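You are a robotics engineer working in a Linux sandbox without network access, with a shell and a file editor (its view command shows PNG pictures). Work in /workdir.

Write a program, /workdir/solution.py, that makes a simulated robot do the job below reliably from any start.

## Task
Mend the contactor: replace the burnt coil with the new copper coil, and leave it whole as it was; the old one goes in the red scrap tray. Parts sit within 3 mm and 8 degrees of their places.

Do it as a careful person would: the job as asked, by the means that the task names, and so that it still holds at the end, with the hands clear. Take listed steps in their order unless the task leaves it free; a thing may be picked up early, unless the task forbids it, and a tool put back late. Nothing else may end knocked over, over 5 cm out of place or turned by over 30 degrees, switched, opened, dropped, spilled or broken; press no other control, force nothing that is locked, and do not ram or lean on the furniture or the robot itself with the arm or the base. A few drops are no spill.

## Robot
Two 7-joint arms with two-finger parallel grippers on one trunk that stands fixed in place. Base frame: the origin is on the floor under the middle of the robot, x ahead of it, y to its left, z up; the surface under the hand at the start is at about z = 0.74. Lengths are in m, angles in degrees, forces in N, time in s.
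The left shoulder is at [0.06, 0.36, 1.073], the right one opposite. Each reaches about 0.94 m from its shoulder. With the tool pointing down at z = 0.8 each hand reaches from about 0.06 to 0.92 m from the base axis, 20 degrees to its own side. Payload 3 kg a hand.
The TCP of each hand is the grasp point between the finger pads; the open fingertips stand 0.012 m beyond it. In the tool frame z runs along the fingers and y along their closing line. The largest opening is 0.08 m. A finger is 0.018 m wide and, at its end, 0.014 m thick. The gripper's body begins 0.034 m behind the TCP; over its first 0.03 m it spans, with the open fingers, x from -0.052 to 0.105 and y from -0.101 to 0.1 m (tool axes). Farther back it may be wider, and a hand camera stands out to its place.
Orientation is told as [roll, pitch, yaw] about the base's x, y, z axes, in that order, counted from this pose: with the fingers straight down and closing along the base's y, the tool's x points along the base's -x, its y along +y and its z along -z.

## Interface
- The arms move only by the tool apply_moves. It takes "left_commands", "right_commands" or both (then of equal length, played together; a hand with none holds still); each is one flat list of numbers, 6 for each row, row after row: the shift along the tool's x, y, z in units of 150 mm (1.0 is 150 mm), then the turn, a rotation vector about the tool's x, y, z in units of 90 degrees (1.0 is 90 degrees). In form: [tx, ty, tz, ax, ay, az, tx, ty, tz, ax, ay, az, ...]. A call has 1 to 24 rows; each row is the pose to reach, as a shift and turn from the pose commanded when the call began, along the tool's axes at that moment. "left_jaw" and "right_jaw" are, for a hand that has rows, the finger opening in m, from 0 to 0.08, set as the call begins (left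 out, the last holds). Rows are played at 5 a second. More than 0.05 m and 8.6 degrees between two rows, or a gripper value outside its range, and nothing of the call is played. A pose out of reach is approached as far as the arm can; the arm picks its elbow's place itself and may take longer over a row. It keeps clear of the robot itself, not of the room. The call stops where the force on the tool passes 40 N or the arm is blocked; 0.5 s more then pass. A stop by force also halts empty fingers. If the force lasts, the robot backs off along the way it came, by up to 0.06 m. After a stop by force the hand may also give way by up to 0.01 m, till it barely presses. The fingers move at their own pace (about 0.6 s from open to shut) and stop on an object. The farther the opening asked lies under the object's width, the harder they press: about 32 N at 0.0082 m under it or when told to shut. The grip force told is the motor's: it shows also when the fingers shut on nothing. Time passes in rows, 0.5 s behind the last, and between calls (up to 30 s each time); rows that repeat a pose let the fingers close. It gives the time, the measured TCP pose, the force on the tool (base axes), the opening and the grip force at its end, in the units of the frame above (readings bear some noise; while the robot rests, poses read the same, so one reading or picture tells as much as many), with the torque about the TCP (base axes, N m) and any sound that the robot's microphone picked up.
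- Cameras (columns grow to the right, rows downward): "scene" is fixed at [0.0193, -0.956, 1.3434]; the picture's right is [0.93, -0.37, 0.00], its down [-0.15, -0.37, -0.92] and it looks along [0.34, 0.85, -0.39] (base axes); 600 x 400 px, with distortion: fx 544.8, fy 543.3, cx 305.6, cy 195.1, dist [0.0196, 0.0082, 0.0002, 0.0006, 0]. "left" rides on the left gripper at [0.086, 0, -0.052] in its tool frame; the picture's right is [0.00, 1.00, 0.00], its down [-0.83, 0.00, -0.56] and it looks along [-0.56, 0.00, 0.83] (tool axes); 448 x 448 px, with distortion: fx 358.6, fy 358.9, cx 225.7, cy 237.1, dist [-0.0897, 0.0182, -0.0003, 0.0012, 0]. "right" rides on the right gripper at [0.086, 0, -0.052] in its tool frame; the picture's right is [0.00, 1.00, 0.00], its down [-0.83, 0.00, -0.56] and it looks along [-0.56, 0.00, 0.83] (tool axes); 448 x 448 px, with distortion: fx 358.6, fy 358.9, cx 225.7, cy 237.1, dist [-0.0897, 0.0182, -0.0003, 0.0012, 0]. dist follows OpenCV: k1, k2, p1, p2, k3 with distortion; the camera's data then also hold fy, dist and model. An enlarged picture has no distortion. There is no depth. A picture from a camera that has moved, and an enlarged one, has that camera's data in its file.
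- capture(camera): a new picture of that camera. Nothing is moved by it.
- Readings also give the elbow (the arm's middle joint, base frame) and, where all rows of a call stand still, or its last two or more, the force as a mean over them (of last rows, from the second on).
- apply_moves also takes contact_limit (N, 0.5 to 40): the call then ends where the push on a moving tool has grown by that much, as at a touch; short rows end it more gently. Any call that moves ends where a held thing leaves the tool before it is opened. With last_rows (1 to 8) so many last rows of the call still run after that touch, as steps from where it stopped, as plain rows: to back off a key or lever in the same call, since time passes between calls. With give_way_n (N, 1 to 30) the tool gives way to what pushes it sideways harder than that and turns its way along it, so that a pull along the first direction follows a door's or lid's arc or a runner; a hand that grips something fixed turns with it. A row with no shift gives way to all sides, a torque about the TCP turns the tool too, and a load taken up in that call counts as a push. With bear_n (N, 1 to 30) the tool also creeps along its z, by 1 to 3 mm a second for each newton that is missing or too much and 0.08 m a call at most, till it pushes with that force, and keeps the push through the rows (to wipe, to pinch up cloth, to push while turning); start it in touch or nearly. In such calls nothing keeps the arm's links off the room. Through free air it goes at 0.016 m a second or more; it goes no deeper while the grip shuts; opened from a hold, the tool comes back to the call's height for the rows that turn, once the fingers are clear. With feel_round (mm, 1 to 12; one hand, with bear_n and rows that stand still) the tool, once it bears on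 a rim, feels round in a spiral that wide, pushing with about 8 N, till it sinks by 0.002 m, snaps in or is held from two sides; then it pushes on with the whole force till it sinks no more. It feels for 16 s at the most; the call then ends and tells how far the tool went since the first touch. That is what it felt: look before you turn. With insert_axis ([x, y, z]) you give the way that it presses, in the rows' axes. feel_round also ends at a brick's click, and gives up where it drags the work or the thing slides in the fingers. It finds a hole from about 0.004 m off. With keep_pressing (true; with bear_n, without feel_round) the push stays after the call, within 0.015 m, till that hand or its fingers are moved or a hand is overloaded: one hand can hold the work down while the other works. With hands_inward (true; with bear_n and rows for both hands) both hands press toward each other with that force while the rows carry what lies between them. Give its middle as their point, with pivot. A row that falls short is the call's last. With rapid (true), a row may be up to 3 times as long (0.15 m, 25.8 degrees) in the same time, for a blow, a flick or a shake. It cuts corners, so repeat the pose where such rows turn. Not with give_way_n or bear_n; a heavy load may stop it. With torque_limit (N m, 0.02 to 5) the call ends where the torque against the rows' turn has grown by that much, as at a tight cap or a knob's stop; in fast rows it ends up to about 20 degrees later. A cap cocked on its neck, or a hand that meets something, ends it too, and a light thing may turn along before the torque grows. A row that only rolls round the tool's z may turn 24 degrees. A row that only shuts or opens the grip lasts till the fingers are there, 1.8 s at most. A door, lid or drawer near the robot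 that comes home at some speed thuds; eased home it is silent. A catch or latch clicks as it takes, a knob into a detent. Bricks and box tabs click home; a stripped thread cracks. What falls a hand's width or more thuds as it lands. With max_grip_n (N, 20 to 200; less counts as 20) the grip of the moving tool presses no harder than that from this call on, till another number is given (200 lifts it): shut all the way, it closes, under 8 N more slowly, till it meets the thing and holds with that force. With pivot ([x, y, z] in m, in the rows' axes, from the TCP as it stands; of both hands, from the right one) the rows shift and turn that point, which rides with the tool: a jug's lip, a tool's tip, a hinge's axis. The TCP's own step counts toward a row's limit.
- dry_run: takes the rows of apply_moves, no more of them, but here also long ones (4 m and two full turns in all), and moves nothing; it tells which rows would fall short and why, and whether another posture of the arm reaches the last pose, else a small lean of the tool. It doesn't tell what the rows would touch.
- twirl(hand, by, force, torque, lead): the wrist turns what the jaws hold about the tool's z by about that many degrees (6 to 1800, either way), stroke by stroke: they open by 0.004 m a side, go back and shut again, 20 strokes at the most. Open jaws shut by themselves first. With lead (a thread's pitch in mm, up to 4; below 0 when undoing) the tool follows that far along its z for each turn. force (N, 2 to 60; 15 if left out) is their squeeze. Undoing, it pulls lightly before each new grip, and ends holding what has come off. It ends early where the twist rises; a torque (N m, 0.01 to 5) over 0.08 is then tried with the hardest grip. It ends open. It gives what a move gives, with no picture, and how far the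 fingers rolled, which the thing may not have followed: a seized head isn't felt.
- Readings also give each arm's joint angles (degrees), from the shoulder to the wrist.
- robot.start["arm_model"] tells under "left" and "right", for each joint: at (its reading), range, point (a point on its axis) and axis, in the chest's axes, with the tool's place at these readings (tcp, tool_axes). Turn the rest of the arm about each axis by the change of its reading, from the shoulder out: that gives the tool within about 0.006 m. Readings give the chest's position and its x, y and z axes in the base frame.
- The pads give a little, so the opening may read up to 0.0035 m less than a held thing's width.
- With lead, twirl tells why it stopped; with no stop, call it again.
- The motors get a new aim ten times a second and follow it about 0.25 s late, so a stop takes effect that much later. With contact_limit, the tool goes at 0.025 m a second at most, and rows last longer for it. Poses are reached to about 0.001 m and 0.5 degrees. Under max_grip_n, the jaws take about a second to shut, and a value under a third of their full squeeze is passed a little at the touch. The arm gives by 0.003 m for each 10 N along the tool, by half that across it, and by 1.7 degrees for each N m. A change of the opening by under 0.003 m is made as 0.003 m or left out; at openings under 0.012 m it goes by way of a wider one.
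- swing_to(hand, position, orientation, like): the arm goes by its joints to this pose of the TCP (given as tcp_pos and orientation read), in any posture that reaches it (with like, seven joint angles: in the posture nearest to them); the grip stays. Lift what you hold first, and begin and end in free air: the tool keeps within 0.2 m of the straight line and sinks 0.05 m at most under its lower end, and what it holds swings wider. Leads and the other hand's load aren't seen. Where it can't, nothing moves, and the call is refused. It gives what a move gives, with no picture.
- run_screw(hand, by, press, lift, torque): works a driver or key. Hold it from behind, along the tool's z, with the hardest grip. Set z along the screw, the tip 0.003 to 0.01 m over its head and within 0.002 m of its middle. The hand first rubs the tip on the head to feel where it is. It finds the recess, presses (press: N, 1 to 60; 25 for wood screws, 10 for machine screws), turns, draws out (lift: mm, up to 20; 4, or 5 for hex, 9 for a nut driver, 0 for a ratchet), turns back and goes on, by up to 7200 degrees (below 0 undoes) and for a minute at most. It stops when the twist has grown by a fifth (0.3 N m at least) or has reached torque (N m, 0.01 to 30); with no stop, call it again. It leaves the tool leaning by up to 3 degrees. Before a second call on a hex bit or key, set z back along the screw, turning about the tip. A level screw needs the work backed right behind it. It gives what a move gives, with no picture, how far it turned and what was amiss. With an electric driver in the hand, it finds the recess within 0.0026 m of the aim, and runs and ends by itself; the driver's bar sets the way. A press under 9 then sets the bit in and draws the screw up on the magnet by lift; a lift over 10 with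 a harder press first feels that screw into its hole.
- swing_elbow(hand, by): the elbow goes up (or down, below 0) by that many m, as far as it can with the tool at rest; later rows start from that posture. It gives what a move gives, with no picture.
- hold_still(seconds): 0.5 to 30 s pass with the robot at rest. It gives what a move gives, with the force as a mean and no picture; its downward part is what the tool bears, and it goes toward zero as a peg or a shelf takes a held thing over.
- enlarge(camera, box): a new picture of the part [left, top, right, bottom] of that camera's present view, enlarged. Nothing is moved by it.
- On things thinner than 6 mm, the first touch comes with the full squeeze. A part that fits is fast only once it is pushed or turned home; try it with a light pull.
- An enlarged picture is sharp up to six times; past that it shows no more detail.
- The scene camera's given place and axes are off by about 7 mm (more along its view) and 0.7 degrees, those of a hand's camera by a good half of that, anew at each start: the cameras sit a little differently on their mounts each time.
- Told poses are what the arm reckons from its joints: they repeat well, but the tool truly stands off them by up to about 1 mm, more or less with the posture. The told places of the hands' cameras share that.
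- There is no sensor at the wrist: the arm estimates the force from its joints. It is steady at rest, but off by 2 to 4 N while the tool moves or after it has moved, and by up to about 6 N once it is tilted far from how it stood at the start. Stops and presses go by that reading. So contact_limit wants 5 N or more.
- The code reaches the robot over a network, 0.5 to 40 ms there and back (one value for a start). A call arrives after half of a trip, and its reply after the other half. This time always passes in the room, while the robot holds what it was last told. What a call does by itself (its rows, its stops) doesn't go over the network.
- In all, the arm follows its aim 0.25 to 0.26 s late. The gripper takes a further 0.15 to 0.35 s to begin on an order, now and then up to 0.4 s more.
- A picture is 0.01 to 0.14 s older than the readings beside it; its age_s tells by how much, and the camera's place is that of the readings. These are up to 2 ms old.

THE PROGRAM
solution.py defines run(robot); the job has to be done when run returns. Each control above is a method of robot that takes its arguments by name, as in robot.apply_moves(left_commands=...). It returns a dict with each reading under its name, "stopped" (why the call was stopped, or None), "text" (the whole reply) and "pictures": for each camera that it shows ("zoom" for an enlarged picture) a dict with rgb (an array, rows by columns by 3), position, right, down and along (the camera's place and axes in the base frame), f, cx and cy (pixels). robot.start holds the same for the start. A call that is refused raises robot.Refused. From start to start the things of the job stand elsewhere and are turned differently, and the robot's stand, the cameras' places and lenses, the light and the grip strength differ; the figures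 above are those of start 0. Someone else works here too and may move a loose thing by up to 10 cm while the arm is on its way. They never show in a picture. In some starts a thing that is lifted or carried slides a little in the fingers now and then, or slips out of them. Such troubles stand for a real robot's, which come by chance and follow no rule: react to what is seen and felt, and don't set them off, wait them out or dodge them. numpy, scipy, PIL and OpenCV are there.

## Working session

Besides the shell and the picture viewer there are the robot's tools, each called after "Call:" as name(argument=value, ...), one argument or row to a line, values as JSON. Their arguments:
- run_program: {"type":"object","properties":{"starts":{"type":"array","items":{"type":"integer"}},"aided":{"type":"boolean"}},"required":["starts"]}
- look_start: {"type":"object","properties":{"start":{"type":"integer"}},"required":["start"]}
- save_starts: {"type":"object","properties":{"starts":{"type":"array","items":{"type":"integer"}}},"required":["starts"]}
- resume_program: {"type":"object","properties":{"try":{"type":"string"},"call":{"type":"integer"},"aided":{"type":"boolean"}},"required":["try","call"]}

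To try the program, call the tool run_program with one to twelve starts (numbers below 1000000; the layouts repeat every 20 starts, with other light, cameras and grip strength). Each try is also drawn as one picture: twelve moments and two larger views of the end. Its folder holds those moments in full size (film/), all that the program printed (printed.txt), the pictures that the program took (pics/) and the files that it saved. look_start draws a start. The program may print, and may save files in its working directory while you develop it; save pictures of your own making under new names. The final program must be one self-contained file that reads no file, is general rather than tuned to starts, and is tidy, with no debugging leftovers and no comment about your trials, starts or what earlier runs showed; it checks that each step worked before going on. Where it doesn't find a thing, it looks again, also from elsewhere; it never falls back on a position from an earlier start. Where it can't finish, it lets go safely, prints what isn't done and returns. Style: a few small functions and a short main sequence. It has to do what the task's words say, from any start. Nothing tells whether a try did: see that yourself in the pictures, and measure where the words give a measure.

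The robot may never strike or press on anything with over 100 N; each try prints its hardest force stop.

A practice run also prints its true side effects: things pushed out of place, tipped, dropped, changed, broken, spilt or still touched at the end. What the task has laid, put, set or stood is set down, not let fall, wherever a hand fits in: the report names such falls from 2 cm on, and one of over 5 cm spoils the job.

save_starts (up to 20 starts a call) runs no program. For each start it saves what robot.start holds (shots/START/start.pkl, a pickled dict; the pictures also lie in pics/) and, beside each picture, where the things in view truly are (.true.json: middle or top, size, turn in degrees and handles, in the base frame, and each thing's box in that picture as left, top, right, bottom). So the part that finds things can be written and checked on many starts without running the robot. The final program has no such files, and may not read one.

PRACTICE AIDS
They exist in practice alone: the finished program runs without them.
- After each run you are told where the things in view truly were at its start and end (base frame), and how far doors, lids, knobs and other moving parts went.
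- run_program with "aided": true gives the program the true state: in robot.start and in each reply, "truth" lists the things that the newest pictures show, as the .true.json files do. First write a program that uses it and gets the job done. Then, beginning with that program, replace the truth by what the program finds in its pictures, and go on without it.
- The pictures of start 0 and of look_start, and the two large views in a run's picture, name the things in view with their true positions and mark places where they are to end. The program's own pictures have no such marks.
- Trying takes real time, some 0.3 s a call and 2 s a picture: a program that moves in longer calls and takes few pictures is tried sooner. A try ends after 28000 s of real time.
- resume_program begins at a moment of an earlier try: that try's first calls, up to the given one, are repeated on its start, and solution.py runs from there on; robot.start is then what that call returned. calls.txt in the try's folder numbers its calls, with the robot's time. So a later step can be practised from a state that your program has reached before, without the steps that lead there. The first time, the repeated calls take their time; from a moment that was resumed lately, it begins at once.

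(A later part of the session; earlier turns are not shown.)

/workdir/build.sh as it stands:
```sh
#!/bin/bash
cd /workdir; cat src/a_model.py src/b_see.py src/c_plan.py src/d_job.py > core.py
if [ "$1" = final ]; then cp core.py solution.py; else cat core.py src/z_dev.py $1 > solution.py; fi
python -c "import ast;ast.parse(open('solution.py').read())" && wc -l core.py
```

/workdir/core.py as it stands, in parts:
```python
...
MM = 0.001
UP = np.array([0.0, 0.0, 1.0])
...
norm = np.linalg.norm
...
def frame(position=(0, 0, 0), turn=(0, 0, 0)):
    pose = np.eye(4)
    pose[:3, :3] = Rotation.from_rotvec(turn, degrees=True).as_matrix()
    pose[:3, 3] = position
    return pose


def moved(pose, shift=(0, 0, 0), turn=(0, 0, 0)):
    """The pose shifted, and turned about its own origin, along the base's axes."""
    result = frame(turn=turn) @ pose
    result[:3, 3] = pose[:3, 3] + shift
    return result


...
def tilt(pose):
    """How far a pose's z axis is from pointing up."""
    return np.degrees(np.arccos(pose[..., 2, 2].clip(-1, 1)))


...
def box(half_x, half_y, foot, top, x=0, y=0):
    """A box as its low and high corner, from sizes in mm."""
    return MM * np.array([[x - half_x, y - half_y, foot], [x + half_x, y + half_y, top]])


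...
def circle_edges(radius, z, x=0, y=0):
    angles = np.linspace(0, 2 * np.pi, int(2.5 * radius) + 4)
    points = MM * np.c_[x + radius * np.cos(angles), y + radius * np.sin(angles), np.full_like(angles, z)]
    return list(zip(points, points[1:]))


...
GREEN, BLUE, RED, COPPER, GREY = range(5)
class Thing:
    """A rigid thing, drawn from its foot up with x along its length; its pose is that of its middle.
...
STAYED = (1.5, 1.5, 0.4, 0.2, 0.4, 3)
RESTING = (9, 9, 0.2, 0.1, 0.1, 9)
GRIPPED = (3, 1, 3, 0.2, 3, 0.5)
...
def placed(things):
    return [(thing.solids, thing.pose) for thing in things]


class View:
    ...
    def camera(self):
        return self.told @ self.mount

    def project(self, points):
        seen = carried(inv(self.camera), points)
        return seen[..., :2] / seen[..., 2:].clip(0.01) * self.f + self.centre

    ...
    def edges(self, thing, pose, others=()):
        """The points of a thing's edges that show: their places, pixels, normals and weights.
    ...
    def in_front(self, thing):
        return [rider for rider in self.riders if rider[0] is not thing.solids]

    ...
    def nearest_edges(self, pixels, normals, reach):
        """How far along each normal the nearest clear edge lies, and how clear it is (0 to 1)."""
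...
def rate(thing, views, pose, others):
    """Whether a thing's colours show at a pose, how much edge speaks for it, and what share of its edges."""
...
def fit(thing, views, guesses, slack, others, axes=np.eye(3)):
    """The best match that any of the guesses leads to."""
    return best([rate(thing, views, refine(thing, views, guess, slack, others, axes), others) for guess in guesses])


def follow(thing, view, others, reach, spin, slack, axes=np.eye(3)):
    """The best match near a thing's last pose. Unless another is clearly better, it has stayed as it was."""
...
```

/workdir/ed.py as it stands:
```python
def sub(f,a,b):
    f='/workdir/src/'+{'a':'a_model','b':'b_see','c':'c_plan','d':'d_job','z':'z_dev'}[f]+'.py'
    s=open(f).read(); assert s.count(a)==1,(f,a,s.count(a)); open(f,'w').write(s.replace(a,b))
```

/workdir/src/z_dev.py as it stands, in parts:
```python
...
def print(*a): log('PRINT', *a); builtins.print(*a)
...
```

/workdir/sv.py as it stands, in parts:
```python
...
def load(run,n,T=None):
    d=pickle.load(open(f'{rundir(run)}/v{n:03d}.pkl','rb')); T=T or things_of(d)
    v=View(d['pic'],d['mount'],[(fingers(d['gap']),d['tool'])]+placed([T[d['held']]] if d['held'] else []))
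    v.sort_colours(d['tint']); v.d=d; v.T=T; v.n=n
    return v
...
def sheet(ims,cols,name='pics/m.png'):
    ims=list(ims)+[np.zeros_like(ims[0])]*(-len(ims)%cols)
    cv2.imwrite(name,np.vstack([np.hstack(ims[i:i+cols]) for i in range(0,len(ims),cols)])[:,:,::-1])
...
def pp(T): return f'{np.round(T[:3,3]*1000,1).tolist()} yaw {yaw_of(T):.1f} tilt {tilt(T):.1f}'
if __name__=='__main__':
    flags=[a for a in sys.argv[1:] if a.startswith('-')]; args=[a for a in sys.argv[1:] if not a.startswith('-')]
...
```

Call:
run_program(
  starts=[0],
  aided=true,
)

```text
start 0: the program ran to its end; ended at 303 s after 198 calls; force stops 0; side effects: none; picture: runs/016_start0/film.png
truly, at the start (base frame, m): copper coil middle [0.396, 0.015, 0.754], turned 74.0 degrees; blue contact carrier middle [0.44, 0.13, 0.821], turned -90.0 degrees; contactor hood middle [0.44, 0.13, 0.792], turned -90.0 degrees; red scrap tray top [0.371, -0.121, 0.744], turned -83.0 degrees; red scrap tray middle [0.371, -0.121, 0.755], turned -83.0 degrees; leaflet middle [0.682, 0.102, 0.873], turned -75.0 degrees
truly, at the end (base frame, m): copper coil middle [0.441, 0.13, 0.773], turned 90.0 degrees; moving core middle [0.44, 0.129, 0.796], turned -90.0 degrees; blue contact carrier middle [0.441, 0.129, 0.821], turned -90.0 degrees; contactor hood middle [0.44, 0.13, 0.792], turned -90.0 degrees; burnt coil middle [0.371, -0.122, 0.758], turned -90.0 degrees; red scrap tray top [0.371, -0.122, 0.744], turned -83.0 degrees; leaflet middle [0.682, 0.102, 0.873], turned -75.0 degrees; red scrap tray middle [0.371, -0.122, 0.755], turned -83.0 degrees
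Trying again: the spring has moved.
Trying again: the spring has moved.
Trying again: the arm fell short.
The contactor is mended and the burnt coil is in the scrap tray.
```

```bash
cd /workdir; cut -c1-215 runs/016_start0/log.txt
```

```text
  30.8 c16 FIND scrap tray
  38.2 c20   inspect v8 [ 0.372 -0.124  0.746] 1 231 0.75 [371.3, -120.2, 754.1] yaw 96.7 tilt 0.1 | err [0.3, 0.8, -0.9] true yaw -83.0 tilt 0
  38.2 c20   found scrap tray [371.3, -120.2, 754.1] yaw 96.7 tilt 0.1 | err [0.3, 0.8, -0.9] true yaw -83.0 tilt 0
  38.2 c20 FIND new coil
  49.5 c24   inspect v10 [0.397 0.015 0.753] 1 161 0.75 [396.4, 15.7, 754.1] yaw 73.8 tilt 0.0 | err [0.4, 0.7, 0.1] true yaw 74.0 tilt 0
  49.5 c24   found new coil [396.4, 15.7, 754.1] yaw 73.8 tilt 0.0 | err [0.4, 0.7, 0.1] true yaw 74.0 tilt 0
  49.5 c24 mount [-1.6 -4.1 -4.3] [-0.26 -0.28  0.06] hood [439.8, 131.2, 792.0] yaw 90.1 tilt 0.1 | err [-0.2, 1.2, 0.0] true yaw -90.0 tilt 0
  49.5 c24 PLAN hood bench -> bench cost 0.0 [469.8, 341.2, 780.0] yaw 120.1 tilt 0.0 cpu 11
  55.0 c27   follow v11 hood  1 83 0.84 d [ 0.   0.  -0.1] [439.8, 131.2, 791.9] yaw 90.0 tilt 0.1 | err [-0.2, 1.2, -0.1] true yaw -90.0 tilt 0
  58.3 c30   follow v12 hood  1 59 0.85 d [ 0.  -0.2  0.1] [439.8, 131.0, 791.9] yaw 90.1 tilt 0.1 | err [-0.2, 1.0, -0.1] true yaw -90.0 tilt 0
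  63.0 c32      txt ['heard: pop'] [0.4393, 0.1309, 0.9098] 0.0538
  67.5 c34   follow v13 hood HELD 1 66 0.84 d [ 0.4 -0.2  0.1] [470.1, 340.9, 792.2] yaw 120.3 tilt 0.2 | err [-0.9, 0.9, 0.2] true yaw -60.0 tilt 0
  69.7 c36   lower short -0.2 xy [ 0.4 -0.2] [470.1, 341.0, 779.8] yaw 120.4 tilt 0.2 | err [-0.9, 0.0, -0.2] true yaw -60.0 tilt 0
  73.2 c39   follow v14 hood  1 136 0.84 d [-0.9  0.7 -0.2] [469.2, 341.7, 779.8] yaw 120.5 tilt 0.0 | err [-0.8, 0.7, -0.2] true yaw -60.0 tilt 0
  73.2 c39 PLAN carrier bench -> bench cost 0.0 [499.8, -18.8, 754.0] yaw 90.1 tilt 0.0 cpu 12
  77.2 c41   follow v15 carrier  1 66 0.79 d [0.  0.1 0. ] [439.8, 131.3, 821.0] yaw 89.9 tilt 0.1 | err [-0.2, 1.3, 0.0] true yaw -90.0 tilt 0
  80.4 c44   follow v16 carrier  1 57 0.8 d [-0.2 -0.8 -0. ] [439.6, 130.5, 821.0] yaw 89.9 tilt 0.1 | err [-0.4, 0.5, 0.0] true yaw -90.0 tilt 0
  87.9 c48   follow v17 carrier HELD 1 61 0.75 d [-0.  -0.1 -0. ] [499.1, -18.2, 765.5] yaw 90.1 tilt 0.3 | err [0.1, 0.8, -0.5] true yaw -90.0 tilt 0
  90.1 c50   lower short -0.0 xy [-0.6  0.2] [499.2, -18.6, 754.0] yaw 90.0 tilt 0.2 | err [0.2, 0.4, -0.0] true yaw -90.0 tilt 0
  93.5 c53   follow v18 carrier  1 95 0.77 d [ 0.2  0.4 -0.1] [499.4, -18.2, 753.9] yaw 90.1 tilt 0.0 | err [-0.6, 0.8, -0.1] true yaw -90.0 tilt 0
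  93.5 c53 PLAN core bench -> bench cost 0.0 [529.8, -123.8, 757.0] yaw 120.1 tilt 0.0 cpu 14
  98.4 c56   follow v19 core  1 18 0.62 d [-0.2 -0.   0. ] [439.5, 131.2, 796.0] yaw 90.1 tilt 0.1 | err [-0.5, 1.2, 0.0] true yaw -90.0 tilt 0
 101.8 c59   follow v20 core  1 28 0.78 d [-0.1 -0.3 -0. ] [439.4, 130.9, 796.0] yaw 90.0 tilt 0.1 | err [-0.6, 0.9, 0.0] true yaw -90.0 tilt 0
 110.7 c63   follow v21 core HELD 1 38 0.86 d [ 0.4 -0.  -0.3] [529.7, -123.1, 768.0] yaw 119.9 tilt 0.6 | err [0.7, 0.9, -0.0] true yaw -60.0 tilt 0
 112.6 c65   lower short -0.6 xy [ 0.4 -0.4] [530.2, -124.1, 756.4] yaw 120.0 tilt 0.2 | err [0.2, 0.9, -0.6] true yaw -60.0 tilt 0
 116.4 c68   follow v22 core  1 37 0.77 d [-0.6  1.2 -0.1] [529.5, -122.9, 756.9] yaw 119.9 tilt 0.0 | err [-0.5, 2.1, -0.1] true yaw -60.0 tilt 0
 116.4 c68 PLAN spring bench -> bench cost 0.0 [304.8, 11.2, 747.0] yaw 90.1 tilt 0.0 cpu 15
 121.6 c71   follow v23 spring  1 20 0.8 d [-0.1  0.3  0. ] [439.7, 131.5, 794.0] yaw 90.1 tilt 0.1 | err [-0.3, 1.5, 0.0] true yaw -90.0 tilt 0
 124.8 c74   follow v24 spring  1 14 0.68 d [-0.2 -0.1 -0. ] [439.5, 131.4, 794.0] yaw 90.1 tilt 0.1 | err [-0.5, 1.4, -0.0] true yaw -90.0 tilt 0
 132.5 c78   follow v25 spring HELD 1 16 0.64 d [-0.8 -6.8 -3.9] [303.5, 4.0, 754.8] yaw 90.0 tilt 6.9 | err [-0.5, -6.0, -4.2] true yaw -90.0 tilt 0
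 134.3 c80   lower short -2.1 xy [-0.2 -0.3] [304.6, 10.9, 744.9] yaw 90.0 tilt 0.2 | err [-0.4, -5.1, -5.1] true yaw -90.0 tilt 7
 136.0 c81      truth moved return spring [0.305, 0.016, 0.75] -> [0.306, 0.017, 0.747] -91.0 0
 137.5 c83   follow v26 spring  1 24 0.73 d [ 1.   6.9 -0. ] [305.5, 17.8, 747.0] yaw 81.1 tilt 0.0 | err [-0.5, 0.8, -0.0] true yaw -91.0 tilt 0
 137.5 c83 PLAN burnt coil tray -> tray cost 0.0 [371.3, -120.2, 757.6] yaw 90.1 tilt 0.1 cpu 17
 141.9 c86   follow v27 burnt coil  1 45 0.73 d [-0.3 -0.2 -0.1] [439.5, 131.1, 772.9] yaw 90.0 tilt 0.1 | err [-0.5, 1.1, -0.1] true yaw -90.0 tilt 0
 145.1 c89   follow v28 burnt coil  1 40 0.78 d [-0.1 -0.5  0. ] [439.4, 130.5, 773.0] yaw 90.0 tilt 0.1 | err [-0.6, 0.5, -0.0] true yaw -90.0 tilt 0
 153.8 c93   follow v29 burnt coil HELD 1 45 0.69 d [0.1 0.3 0.1] [371.4, -119.7, 769.8] yaw 90.2 tilt 0.2 | err [0.4, 1.3, -0.2] true yaw -90.0 tilt 0
 153.8 c93   follow v29 scrap tray  1 46 0.76 d [-0.5 -0.9 -0.3] [370.8, -121.1, 753.8] yaw 96.7 tilt 0.0 | err [-0.2, -0.1, -1.2] true yaw -83.0 tilt 0
 156.2 c95   lower short 0.8 xy [ 0.3 -0.2] [371.0, -121.3, 758.1] yaw 90.2 tilt 0.2 | err [0.0, 0.7, 0.1] true yaw -90.0 tilt 0
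 159.2 c98   follow v30 burnt coil  1 81 0.81 d [ 0.1 -0.   0. ] [371.2, -121.3, 757.3] yaw 90.1 tilt 0.0 | err [0.2, 0.7, -0.7] true yaw -90.0 tilt 0
 159.2 c98 PLAN new coil seat -> seat cost 0.0 [439.8, 131.2, 773.0] yaw 90.1 tilt 0.1 cpu 18
 163.1 c101   follow v31 new coil  1 75 0.77 d [-0.3  0.3 -0.1] [396.1, 16.0, 754.1] yaw 73.7 tilt 0.0 | err [0.1, 1.0, 0.1] true yaw 74.0 tilt 0
 166.5 c104   follow v32 new coil  1 59 0.82 d [ 0.3 -0.4 -0. ] [396.4, 15.6, 754.1] yaw 73.9 tilt 0.0 | err [0.4, 0.6, 0.1] true yaw 74.0 tilt 0
 173.1 c108   follow v33 new coil HELD 1 60 0.83 d [-0.  -0.3 -0.3] [439.9, 131.4, 799.2] yaw 90.2 tilt 0.2 | err [-0.1, 0.4, 0.2] true yaw 90.0 tilt 0
 175.9 c110   lower short -0.1 xy [ 0.2 -0.4] [439.9, 130.8, 772.9] yaw 90.1 tilt 0.2 | err [-1.1, 0.8, -0.1] true yaw 90.0 tilt 0
 179.1 c113   follow v34 new coil  1 46 0.74 d [ 0.2  0.4 -0. ] [440.1, 131.3, 773.0] yaw 90.2 tilt 0.1 | err [-0.9, 1.3, -0.0] true yaw 90.0 tilt 0
 179.1 c113 PLAN spring seat -> seat cost 0.0 [439.8, 131.2, 794.0] yaw 90.1 tilt 0.1 cpu 18
 183.1 c116   follow v35 spring  1 23 0.74 d [-0.1  0.2 -0. ] [305.4, 18.0, 747.0] yaw 81.1 tilt 0.0 | err [-0.6, 1.0, -0.0] true yaw -91.0 tilt 0
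 186.5 c119   follow v36 spring  1 18 0.7 d [ 0.4 -0.   0. ] [305.8, 18.0, 747.0] yaw 81.1 tilt 0.0 | err [-0.2, 1.0, 0.0] true yaw -91.0 tilt 0
 194.1 c123   follow v37 spring HELD 1 19 0.69 d [-0.3 -4.5 -2.7] [439.3, 127.1, 803.8] yaw 90.4 tilt 6.7 | err [-0.7, -2.9, -3.2] true yaw -82.0 tilt 0
 196.0 c125   lower short -1.5 xy [ 0.6 -0.4] [440.3, 130.9, 792.5] yaw 89.9 tilt 0.3 | err [-0.7, -3.1, -3.5] true yaw -82.0 tilt 6
 199.2 c128   follow v38 spring  1 14 0.71 d [-0.2  4.   0. ] [440.2, 134.8, 794.0] yaw 93.1 tilt 0.1 | err [-0.8, 0.8, 0.0] true yaw -82.0 tilt 0
 199.2 c128 PLAN spring seat -> seat cost 0.0 [439.8, 131.2, 794.0] yaw 90.1 tilt 0.1 cpu 19
 200.9 c130   follow v39 spring  1 16 0.75 d [ 0.  -0.1  0. ] [440.2, 134.7, 794.0] yaw 93.1 tilt 0.1 | err [-0.8, 0.7, 0.0] true yaw -82.0 tilt 0
 204.3 c133   follow v40 spring  1 14 0.68 d [ 0.8  3.9 -0. ] [441.0, 138.6, 794.0] yaw 81.1 tilt 0.1 | err [-0.0, 4.6, -0.0] true yaw -82.0 tilt 0
 204.3 c133 PRINT Trying again: the spring has moved.
 205.4 c134 PLAN spring seat -> seat cost 0.0 [439.8, 131.2, 794.0] yaw 90.1 tilt 0.1 cpu 19
 207.9 c137   follow v41 spring  1 20 0.78 d [-0.3 -4.  -0. ] [440.7, 134.6, 794.0] yaw 93.1 tilt 0.1 | err [-0.3, 0.6, -0.0] true yaw -82.0 tilt 0
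 207.9 c137 PRINT Trying again: the spring has moved.
 209.0 c138 PLAN spring seat -> seat cost 0.0 [439.8, 131.2, 794.0] yaw 90.1 tilt 0.1 cpu 20
 210.7 c140   follow v42 spring  1 18 0.76 d [-0.6  0.1 -0. ] [440.1, 134.7, 794.0] yaw 93.1 tilt 0.1 | err [-0.9, 0.7, -0.0] true yaw -82.0 tilt 0
 214.1 c143   follow v43 spring  1 15 0.69 d [0.3 0.2 0. ] [440.3, 134.8, 794.0] yaw 93.1 tilt 0.1 | err [-0.7, 0.8, -0.0] true yaw -82.0 tilt 0
 219.3 c147   follow v44 spring HELD 1 17 0.68 d [-0.2  0.5 -0.1] [439.8, 132.4, 805.7] yaw 90.4 tilt 0.1 | err [-0.2, 1.4, -0.3] true yaw -85.0 tilt 0
 221.6 c149   lower short -0.1 xy [-0.3  0.5] [439.4, 131.7, 793.9] yaw 90.4 tilt 0.1 | err [-0.6, 1.7, -0.1] true yaw -85.0 tilt 0
 224.9 c152   follow v45 spring  1 18 0.76 d [-0.4 -0.7  0. ] [439.0, 131.0, 794.0] yaw 87.2 tilt 0.1 | err [-1.0, 1.0, 0.0] true yaw -85.0 tilt 0
 224.9 c152 PLAN core seat -> seat cost 0.0 [439.8, 131.2, 796.0] yaw 90.1 tilt 0.1 cpu 20
 228.2 c154   follow v46 core  1 40 0.81 d [ 0.2 -0.2 -0. ] [529.8, -123.1, 756.9] yaw 119.9 tilt 0.0 | err [-0.2, 1.9, -0.1] true yaw -60.0 tilt 0
 231.5 c157   follow v47 core  1 37 0.82 d [ 0.  -0.6 -0.1] [529.8, -123.7, 756.8] yaw 119.8 tilt 0.0 | err [-0.2, 1.3, -0.2] true yaw -60.0 tilt 0
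 240.3 c161   follow v48 core HELD 1 32 0.78 d [-0.3  0.1 -0.3] [439.7, 130.9, 829.2] yaw 90.2 tilt 0.4 | err [-0.3, 0.9, 0.2] true yaw -90.0 tilt 0
 243.5 c163   lower short -0.2 xy [ 0.3 -0.3] [440.1, 131.0, 795.8] yaw 90.2 tilt 0.2 | err [0.1, 1.0, -0.2] true yaw -90.0 tilt 0
 246.7 c166   follow v49 core  1 20 0.65 d [ 0.1  0.8 -0. ] [440.1, 131.8, 796.0] yaw 90.3 tilt 0.1 | err [0.1, 1.8, -0.0] true yaw -90.0 tilt 0
 246.7 c166 PLAN carrier seat -> seat cost 0.0 [439.8, 131.2, 821.0] yaw 90.1 tilt 0.1 cpu 21
 249.7 c168   follow v50 carrier  1 99 0.79 d [-0.2  0.   0. ] [499.2, -18.1, 753.9] yaw 90.1 tilt 0.0 | err [-0.8, 0.9, -0.1] true yaw -90.0 tilt 0
 252.8 c171   follow v51 carrier  1 61 0.75 d [ 0.2 -0.2 -0.1] [499.5, -18.3, 753.8] yaw 90.1 tilt 0.0 | err [-0.5, 0.7, -0.2] true yaw -90.0 tilt 0
 260.2 c175   follow v52 carrier HELD 1 65 0.79 d [-0.2 -0.9  0. ] [440.3, 131.0, 839.5] yaw 90.1 tilt 0.2 | err [-0.7, 0.0, -0.5] true yaw -90.0 tilt 0
 262.7 c177   lower short 3.7 xy [ 0.7 -0.4] [440.4, 130.8, 824.7] yaw 90.0 tilt 0.3 | err [-0.6, -0.2, -0.3] true yaw -90.0 tilt 0
 269.5 c178      txt ['the left tool went since the first touch: [0.0, -0.003, 0.0004]', 'stopped in row 3 (left hand): it sank and bears again, or is held from two sides; the commanded pose is now the measured one'
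 272.8 c181   follow v53 carrier  1 73 0.83 d [ 0.6  2.3 -0.1] [440.8, 129.9, 820.9] yaw 89.7 tilt 0.1 | err [-0.2, 0.9, -0.1] true yaw -90.0 tilt 0
 272.8 c181 PLAN hood seat -> seat cost 0.0 [439.8, 131.2, 792.0] yaw 90.1 tilt 0.1 cpu 22
 275.7 c183   follow v54 hood  1 135 0.83 d [-0.1  0.2  0.1] [469.1, 341.9, 780.0] yaw 120.6 tilt 0.1 | err [-0.9, 0.9, -0.0] true yaw -60.0 tilt 0
 279.1 c186   follow v55 hood  1 67 0.85 d [-0.1 -0.2 -0. ] [469.0, 341.7, 779.9] yaw 120.4 tilt 0.1 | err [-1.0, 0.7, -0.1] true yaw -60.0 tilt 0
 287.5 c190   follow v56 hood HELD 1 67 0.85 d [-0.1 -0.3 -0.2] [440.1, 131.4, 887.3] yaw 90.5 tilt 0.4 | err [0.1, 0.4, -0.7] true yaw -90.0 tilt 0
 293.1 c192   lower short 1.1 xy [ 0.3 -0.1] [440.1, 131.1, 793.1] yaw 90.2 tilt 0.2 | err [0.1, 1.1, 0.1] true yaw -90.0 tilt 0
 296.5 c194      txt ['heard: snap'] [0.4398, 0.131, 0.8148] 0.0538
 300.8 c196 PRINT Trying again: the arm fell short.
 301.7 c197 PRINT The contactor is mended and the burnt coil is in the scrap tray.
 303.0 c198 END cpu 22 {'copper coil': ([0.441, 0.13, 0.773], 90.0, 0), 'blue contact carrier': ([0.441, 0.129, 0.821], -90.0, 0), 'contactor hood': ([0.44, 0.13, 0.792], -90.0, 0), 'red scrap tray': ([0.371, -0.122
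```

View /workdir/runs/016_start0/film.png

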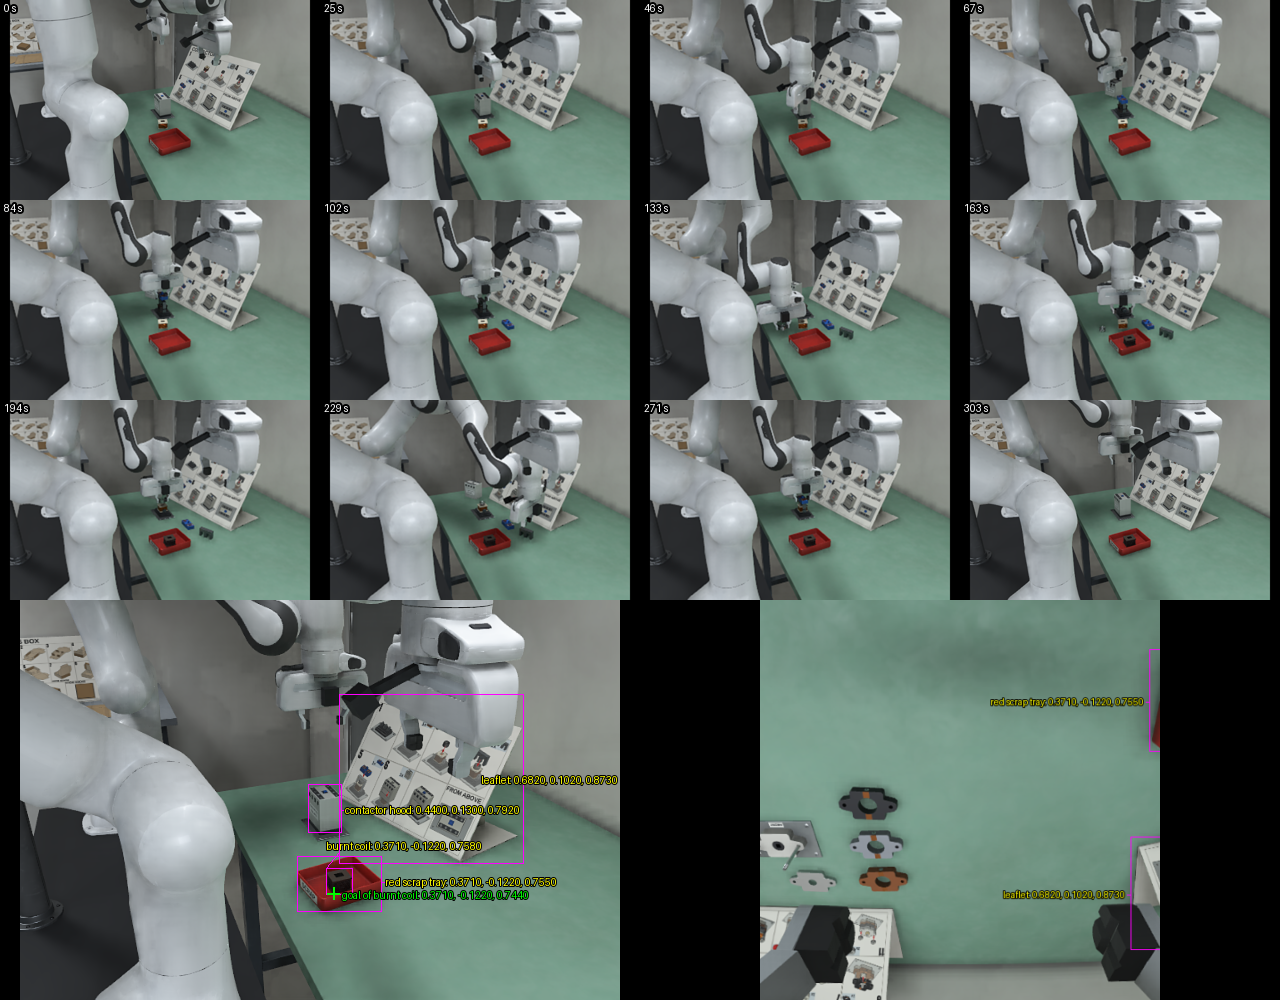

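```bash
cd /workdir && cat > crop.py <<'E'
from sv import *
def crop(v,th,pose=None,half=None,size=440,overlay=True,text=''):
    pose=th.pose if pose is None else pose
    c=v.project(pose[None,:3,3])[0]; half=half or 1.5*norm(th.half)*v.f/norm(pose[:3,3]-v.camera[:3,3])
    k=size/(2*half); M=np.array([[-k,0,size/2+k*c[0]],[0,-k,size/2+k*c[1]]])
    im=cv2.warpAffine(np.uint8((255*((v.rgb-4).clip(0,255)/255)**0.7)),M,(size,size),flags=cv2.INTER_CUBIC)
    if overlay:
        _,px,n,w=v.edges(th,pose,[o for o in v.T.values() if o is not th and o.pose is not None] if v.d['held']!=th.name else [])
        m,cl=v.nearest_edges(px,n,2.5); s=cl*np.exp(-(m/1.8)**2)
        for p,q in zip(px,s): cv2.circle(im,tuple(np.rint(M@np.r_[p,1]).astype(int).tolist()),2,(255,255,0) if q>.4 else (255,0,255),-1)
    cv2.putText(im,text or f'v{v.n}',(3,12),0,0.45,(255,255,255),1); return im
if __name__=='__main__':
    name=sys.argv[1]; ims=[]
    for a in sys.argv[2:]:
        if '_' in a: run=a
        else: v=load(run,int(a)); ims.append(crop(v,v.T[name]))
    sheet(ims,min(4,len(ims)))
E
python crop.py spring 016_ 23 24 25 35 36 37 40 44; grep -n -i spring -A0 shots/0/pics/*.true.json | head -2; python - <<'E'
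import pickle
d=pickle.load(open('/workdir/runs/016_start0/v025.pkl','rb')); print(d['truth']['return spring'])
E
```

```text
{'name': 'return spring', 'centre': [0.304, 0.01, 0.759], 'size': [0.026, 0.026, 0.014], 'yaw': -90.0, 'tilt': 0, 'foot_top_z': [0.752, 0.766]}
```

View /workdir/pics/m.png

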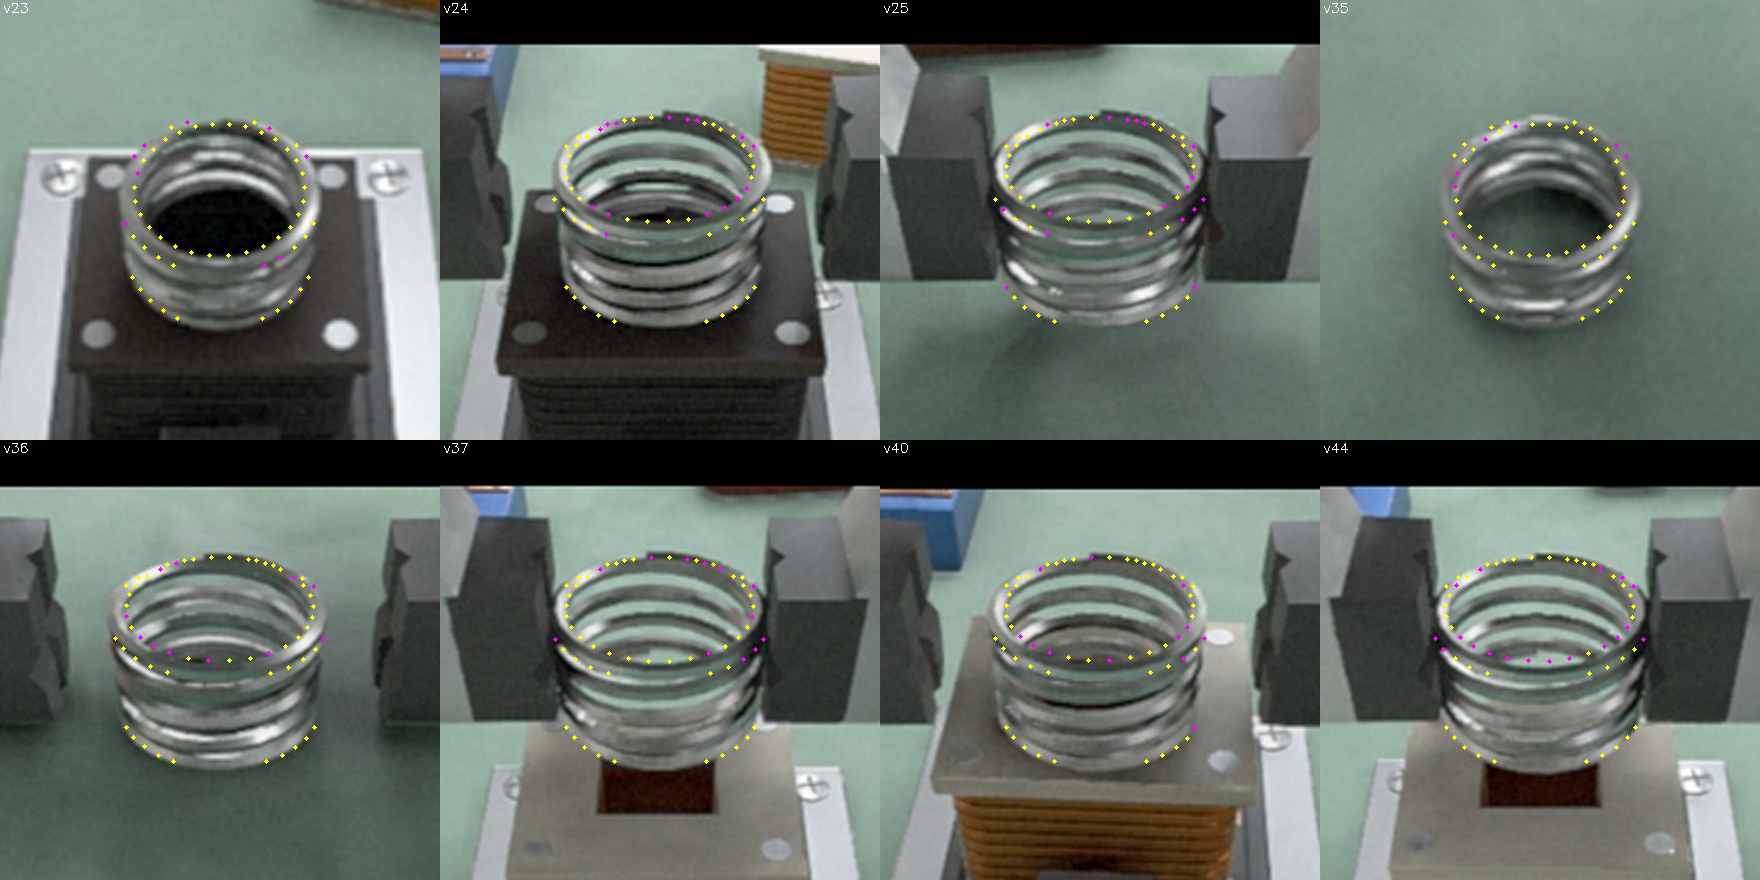

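```bash
cd /workdir && python - <<'E'
from ed import sub
sub('a','grip=0, squeeze=40, rests=()):','grip=0, squeeze=40, rests=(), wire=0):')
sub('a','self.name, self.colours, self.squeeze = name, colours, squeeze','self.name, self.colours, self.squeeze, self.wire = name, colours, squeeze, wire * MM')
sub('a','spring_edges = circle_edges(13, 13) + circle_edges(11, 14) + circle_edges(13, 1)','spring_edges = circle_edges(12, 13) + circle_edges(12, 1)')
sub('a','47, 14, 20, on_sides[:1]),','47, 14, 20, on_sides[:1], wire=1),')
sub('b','''        eye = self.camera[:3, 3]
        pixels = self.project(points)
''','''        eye = self.camera[:3, 3]
        if thing.wire:
            aside = np.cross(tangents, points - eye)
            aside *= thing.wire / norm(aside, axis=1)[:, None]
            points, tangents = np.vstack([points + aside, points - aside]), np.vstack([tangents] * 2)
        pixels = self.project(points)
''')
sub('b','in [(thing.solids, pose)] + self.in_front(thing) + placed(others):','in [(thing.solids, pose)] * (not thing.wire) + self.in_front(thing) + placed(others):')
E
./build.sh; cat > t_spr.py <<'E'
from crop import *
ims=[]
for n in (23,24,25,26,35,36,37,38,40,43,44,45):
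    v=load('016_',n); s=v.T['spring']; held=v.d['held']=='spring'; ax=v.d['tool'][:3,:3]
    others=[] if held else [t for t in v.T.values() if t is not s]
    tr=np.array(v.d['truth']['return spring']['centre'])+(-.0004,.001,0)
    m=follow(s,v,others,(0.008,0,0.008),ax[:,1],GRIPPED,ax) if held else follow(s,v,others,(0.008,0.008,0),UP,RESTING)
    prof=[round(rate(s,[v],moved(m.pose,ax[:,0]*k*MM),others).support) for k in range(-8,9)]
    print(n,held,round(m.support),round(m.share,2),np.round((m.pose[:3,3]-tr)*1000,1),round(tilt(m.pose),1),prof)
    ims.append(crop(v,s,m.pose,size=300))
sheet(ims,6)
E
python t_spr.py
```

```text
1091 core.py
23 False 33 0.64 [ 0.1  0.4 -0. ] 0.1 [2, 2, -3, 1, 4, 9, 11, 25, 33, 24, 12, 18, 8, 7, 3, 9, 7]
24 False 27 0.61 [-0.   0.2 -0. ] 0.1 [1, 3, 2, 11, 14, 14, 11, 20, 27, 20, 13, 22, 17, 13, 9, 19, 11]
25 True 35 0.61 [ 0.8 -8.7 -5.7] 10.1 [12, 9, 6, 12, 22, 19, 9, 20, 35, 23, 14, 18, 15, 11, 8, 6, 10]
26 False 42 0.64 [ 0.1 -0.7 -0. ] 0.0 [0, 5, 11, 8, 14, 25, 19, 31, 42, 29, 18, 25, 17, 14, 14, 5, 4]
35 False 36 0.61 [-0.1 -0.3 -0. ] 0.0 [1, 9, 5, 4, 11, 17, 15, 24, 36, 27, 20, 19, 21, 14, 9, 11, 5]
36 False 27 0.56 [ 0.5 -0.1 -0.1] 0.0 [4, 9, 5, 14, 20, 18, 14, 20, 27, 24, 13, 18, 12, 17, 7, 11, 6]
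37 True 30 0.59 [ 0.2  0.6 -0.6] 0.3 [8, 9, 6, 17, 22, 18, 11, 19, 30, 22, 17, 18, 13, 7, 8, 12, 9]
38 False 26 0.58 [-0.3 -0.6  0. ] 0.1 [-2, 1, 4, 9, 12, 16, 14, 21, 26, 16, 13, 18, 16, 12, 12, 12, 4]
40 False 24 0.59 [ 0.1 -0.1 -0.1] 0.1 [3, 3, 2, 7, 17, 14, 16, 17, 24, 19, 17, 26, 15, 11, 7, 14, 15]
43 False 27 0.63 [-0.2 -0.  -0.1] 0.1 [2, 4, 4, 11, 18, 14, 15, 23, 27, 19, 18, 25, 15, 9, 10, 15, 14]
44 True 32 0.61 [ 0.6  0.2 -0.3] 0.1 [9, 6, 7, 14, 19, 16, 14, 19, 32, 22, 14, 19, 15, 9, 10, 16, 9]
45 False 24 0.55 [-0.5 -0.4  0. ] 0.1 [-1, 0, -1, 2, 3, 11, 11, 20, 24, 18, 13, 9, 6, 6, 6, 9, 3]
```

View /workdir/pics/m.png

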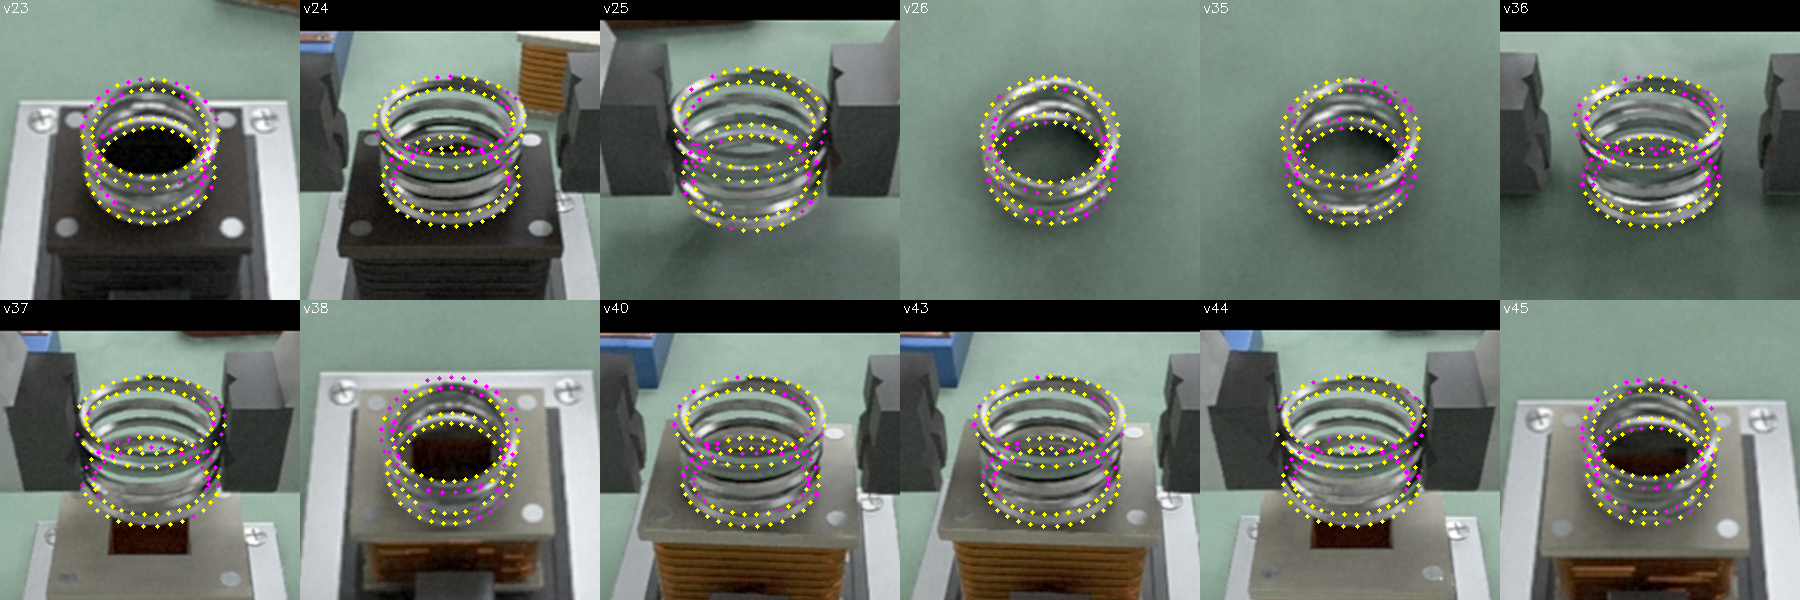

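```bash
cd /workdir && cat > t_spr2.py <<'E'
from crop import *
V=[load('016_',n) for n in (24,25,35,36,37,40,44)]
P=[]
for v in V:
    tr=v.d['truth']['return spring']; P.append(frame(np.array(tr['centre'])+(-.0003,.001,0),(0,0,tr['yaw'])))
def helix(N,ef,ep,ph,hand,w):
    u=np.linspace(0,N,int(N*30)+1); z=np.interp(u,[0,ef,N-ef,N],[w,w+ep,14-w-ep,14-w]); a=hand*2*np.pi*u+np.radians(ph)
    p=MM*np.c_[(13-w)*np.cos(a),(13-w)*np.sin(a),z]
    return Thing('spring',{GREY:0.15},[box(13,4,0,14),box(4,13,0,14),box(9.2,9.2,0,14)],list(zip(p,p[1:])),wire=w)
res=[]
for N,(ef,ep),ph,hand in itertools.product((3,3.5,4,4.5,5),((0.5,0),(0.5,1),(0.75,1.5),(1,2),(1,3)),(0,90,180,270),(1,-1)):
    s=helix(N,ef,ep,ph,hand,1); sc=np.mean([rate(s,[v],p,[]).share for v,p in zip(V,P)]); res.append((round(sc,3),N,ef,ep,ph,hand))
res.sort(reverse=True); print(*res[:10],sep='\n')
s=helix(*res[0][1:],1)
sheet([crop(v,s,fit(s,[v],[p],STAYED,[]).pose) for v,p in zip(V,P)],4)
E
python t_spr2.py
```

```text
(0.602, 3, 1, 2, 0, 1)
(0.6, 5, 1, 2, 90, 1)
(0.6, 3.5, 0.5, 1, 270, 1)
(0.6, 3, 1, 2, 90, 1)
(0.599, 4.5, 0.5, 0, 90, 1)
(0.599, 3.5, 0.75, 1.5, 180, 1)
(0.598, 5, 0.75, 1.5, 90, 1)
(0.595, 4.5, 1, 2, 90, 1)
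(0.593, 4, 0.75, 1.5, 0, 1)
(0.593, 3.5, 1, 3, 270, 1)
```

View /workdir/pics/m.png

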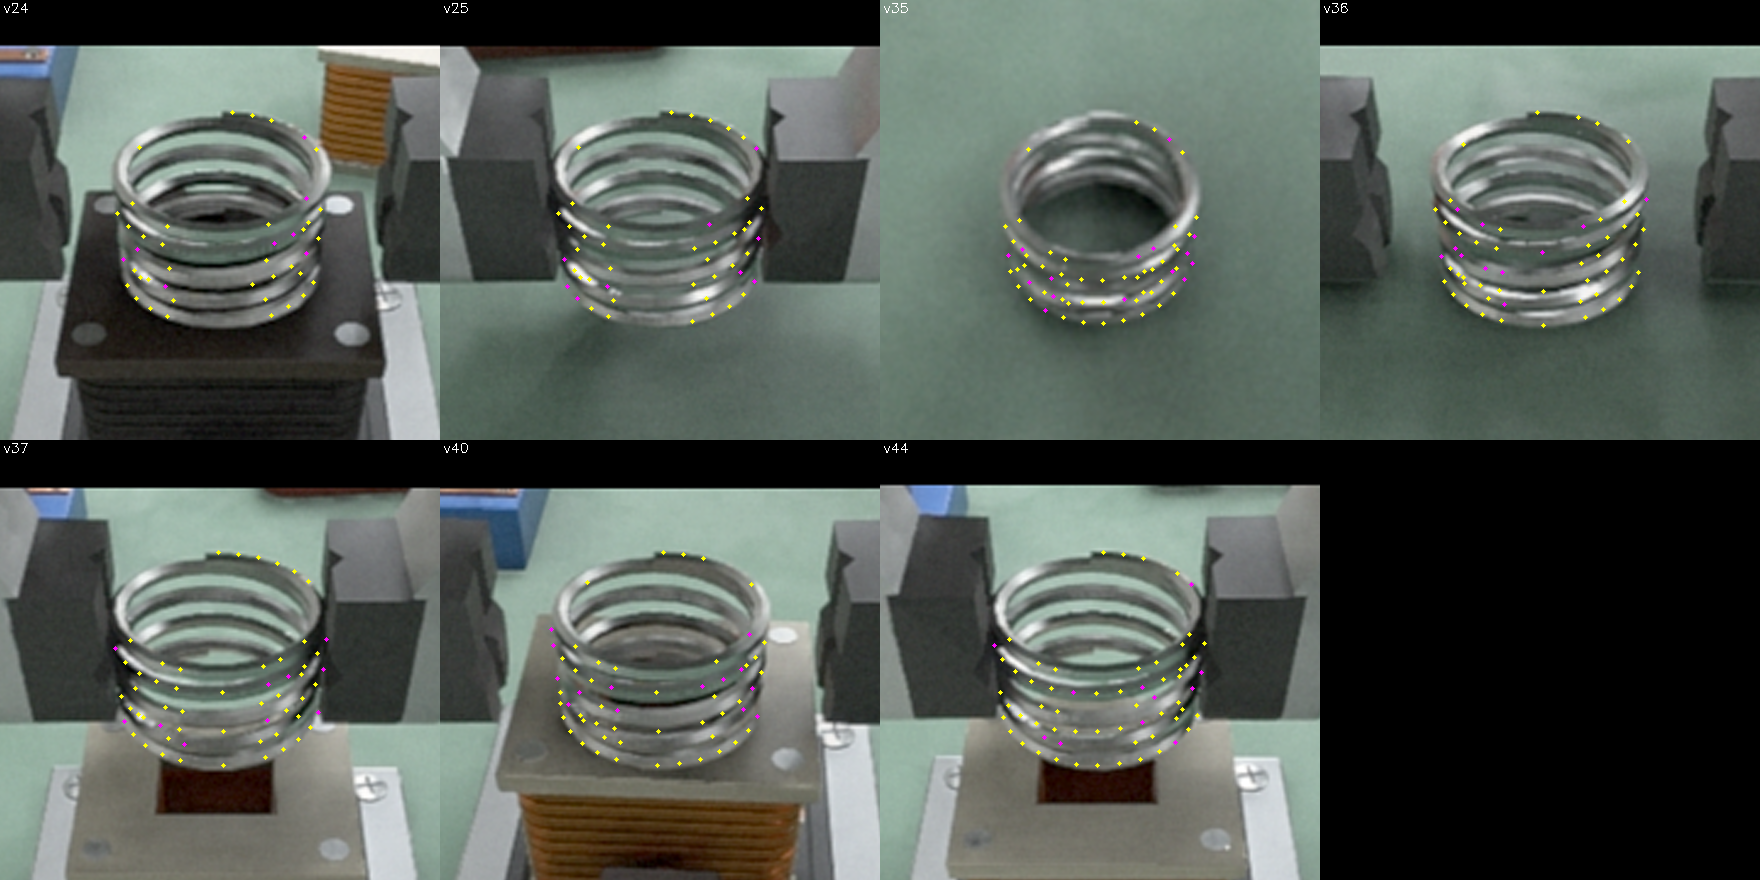

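```bash
cd /workdir && python - <<'E'
from ed import sub
sub('b','''            points, tangents = np.vstack([points + aside, points - aside]), np.vstack([tangents] * 2)
''','''            points, tangents = np.vstack([points + aside, points - aside]), np.vstack([tangents] * 2)
            outline = cv2.convexHull(np.float32(self.project(points)), returnPoints=False).ravel()
            points, tangents = points[outline], tangents[outline]
''')
E
./build.sh; cat > t_spr2.py <<'E'
from crop import *
V=[load('016_',n) for n in (23,24,25,26,35,36,37,38,40,43,44,45)]
P=[]
for v in V:
    tr=v.d['truth']['return spring']; P.append(frame(np.array(tr['centre'])+(-.0003,.001,0),(0,0,tr['yaw'])))
def model(r,z):
    return Thing('spring',{GREY:0.15},[box(13,4,0,14),box(4,13,0,14),box(9.2,9.2,0,14)],circle_edges(r,14-z)+circle_edges(r,z),wire=1)
res=[]
for r,z in itertools.product((11.6,11.8,12,12.2,12.4),(0.4,0.7,1,1.3,1.6,2)):
    s=model(r,z); res.append((round(np.mean([fit(s,[v],[p],STAYED,[]).share for v,p in zip(V,P)]),3),r,z))
res.sort(reverse=True); print(*res[:6],sep='\n')
E
python t_spr2.py; python t_spr.py
```

```text
1093 core.py
(0.755, 11.6, 1)
(0.749, 11.8, 1.3)
(0.746, 11.8, 1)
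(0.733, 12, 1.3)
(0.726, 12.2, 1.6)
(0.71, 11.6, 1.3)
23 False 12 0.77 [ 0.2  0.8 -0. ] 0.1 [0, -1, -2, -2, -1, 1, 3, 4, 12, 7, 3, 4, 2, 2, 3, 1, 0]
24 False 12 0.76 [-0.1 -0.  -0. ] 0.1 [1, 2, -1, -2, 0, 4, 2, 4, 12, 6, 3, 2, 4, 6, 2, 2, 3]
25 True 11 0.73 [-0.2 -6.6 -4.2] 3.6 [1, 0, 0, 0, 1, 4, 4, 7, 11, 6, 3, 1, 0, -1, 1, 0, -1]
26 False 14 0.73 [ 0.  -0.5 -0. ] 0.0 [-1, 0, 4, 2, 2, 3, 2, 8, 14, 9, 7, 8, 4, 1, 3, 0, 0]
35 False 11 0.67 [-0.1 -0.1 -0. ] 0.0 [-1, 1, 0, 0, 3, 2, 2, 4, 11, 7, 7, 5, 5, 0, 0, 0, -1]
36 False 11 0.7 [ 0.2 -0.3 -0.1] 0.0 [1, 1, 0, 1, 1, 3, 4, 3, 11, 7, 4, 3, 2, 3, 2, -1, 0]
37 True 10 0.7 [-0.1  0.3 -0.7] 0.2 [0, 1, 0, 0, 1, 2, 3, 4, 10, 4, 1, 0, 0, 3, 1, 2, 4]
38 False 8 0.61 [-0.4  0.  -0. ] 0.1 [-1, 0, 1, 4, 3, 4, 3, 5, 8, 1, 2, 5, 3, 3, 3, 3, 3]
40 False 12 0.76 [ 0.  -0.3 -0. ] 0.1 [-3, 0, 0, -1, 1, 1, 3, 3, 12, 7, 5, 5, 2, 4, 3, 3, 6]
43 False 13 0.79 [-0.2 -0.5 -0.1] 0.1 [-3, -1, 0, 1, 1, 1, 4, 4, 13, 8, 6, 5, 2, 4, 3, 3, 6]
44 True 12 0.76 [ 0.2  0.  -0.3] 0.2 [2, 1, 1, 1, 1, 2, 2, 4, 12, 6, 2, 0, 0, 3, 4, 5, 2]
45 False 8 0.62 [-0.2  0.2 -0. ] 0.1 [-2, -1, -2, -1, 0, -2, 1, 3, 8, 5, 4, 4, 3, 2, 1, 0, -1]
```

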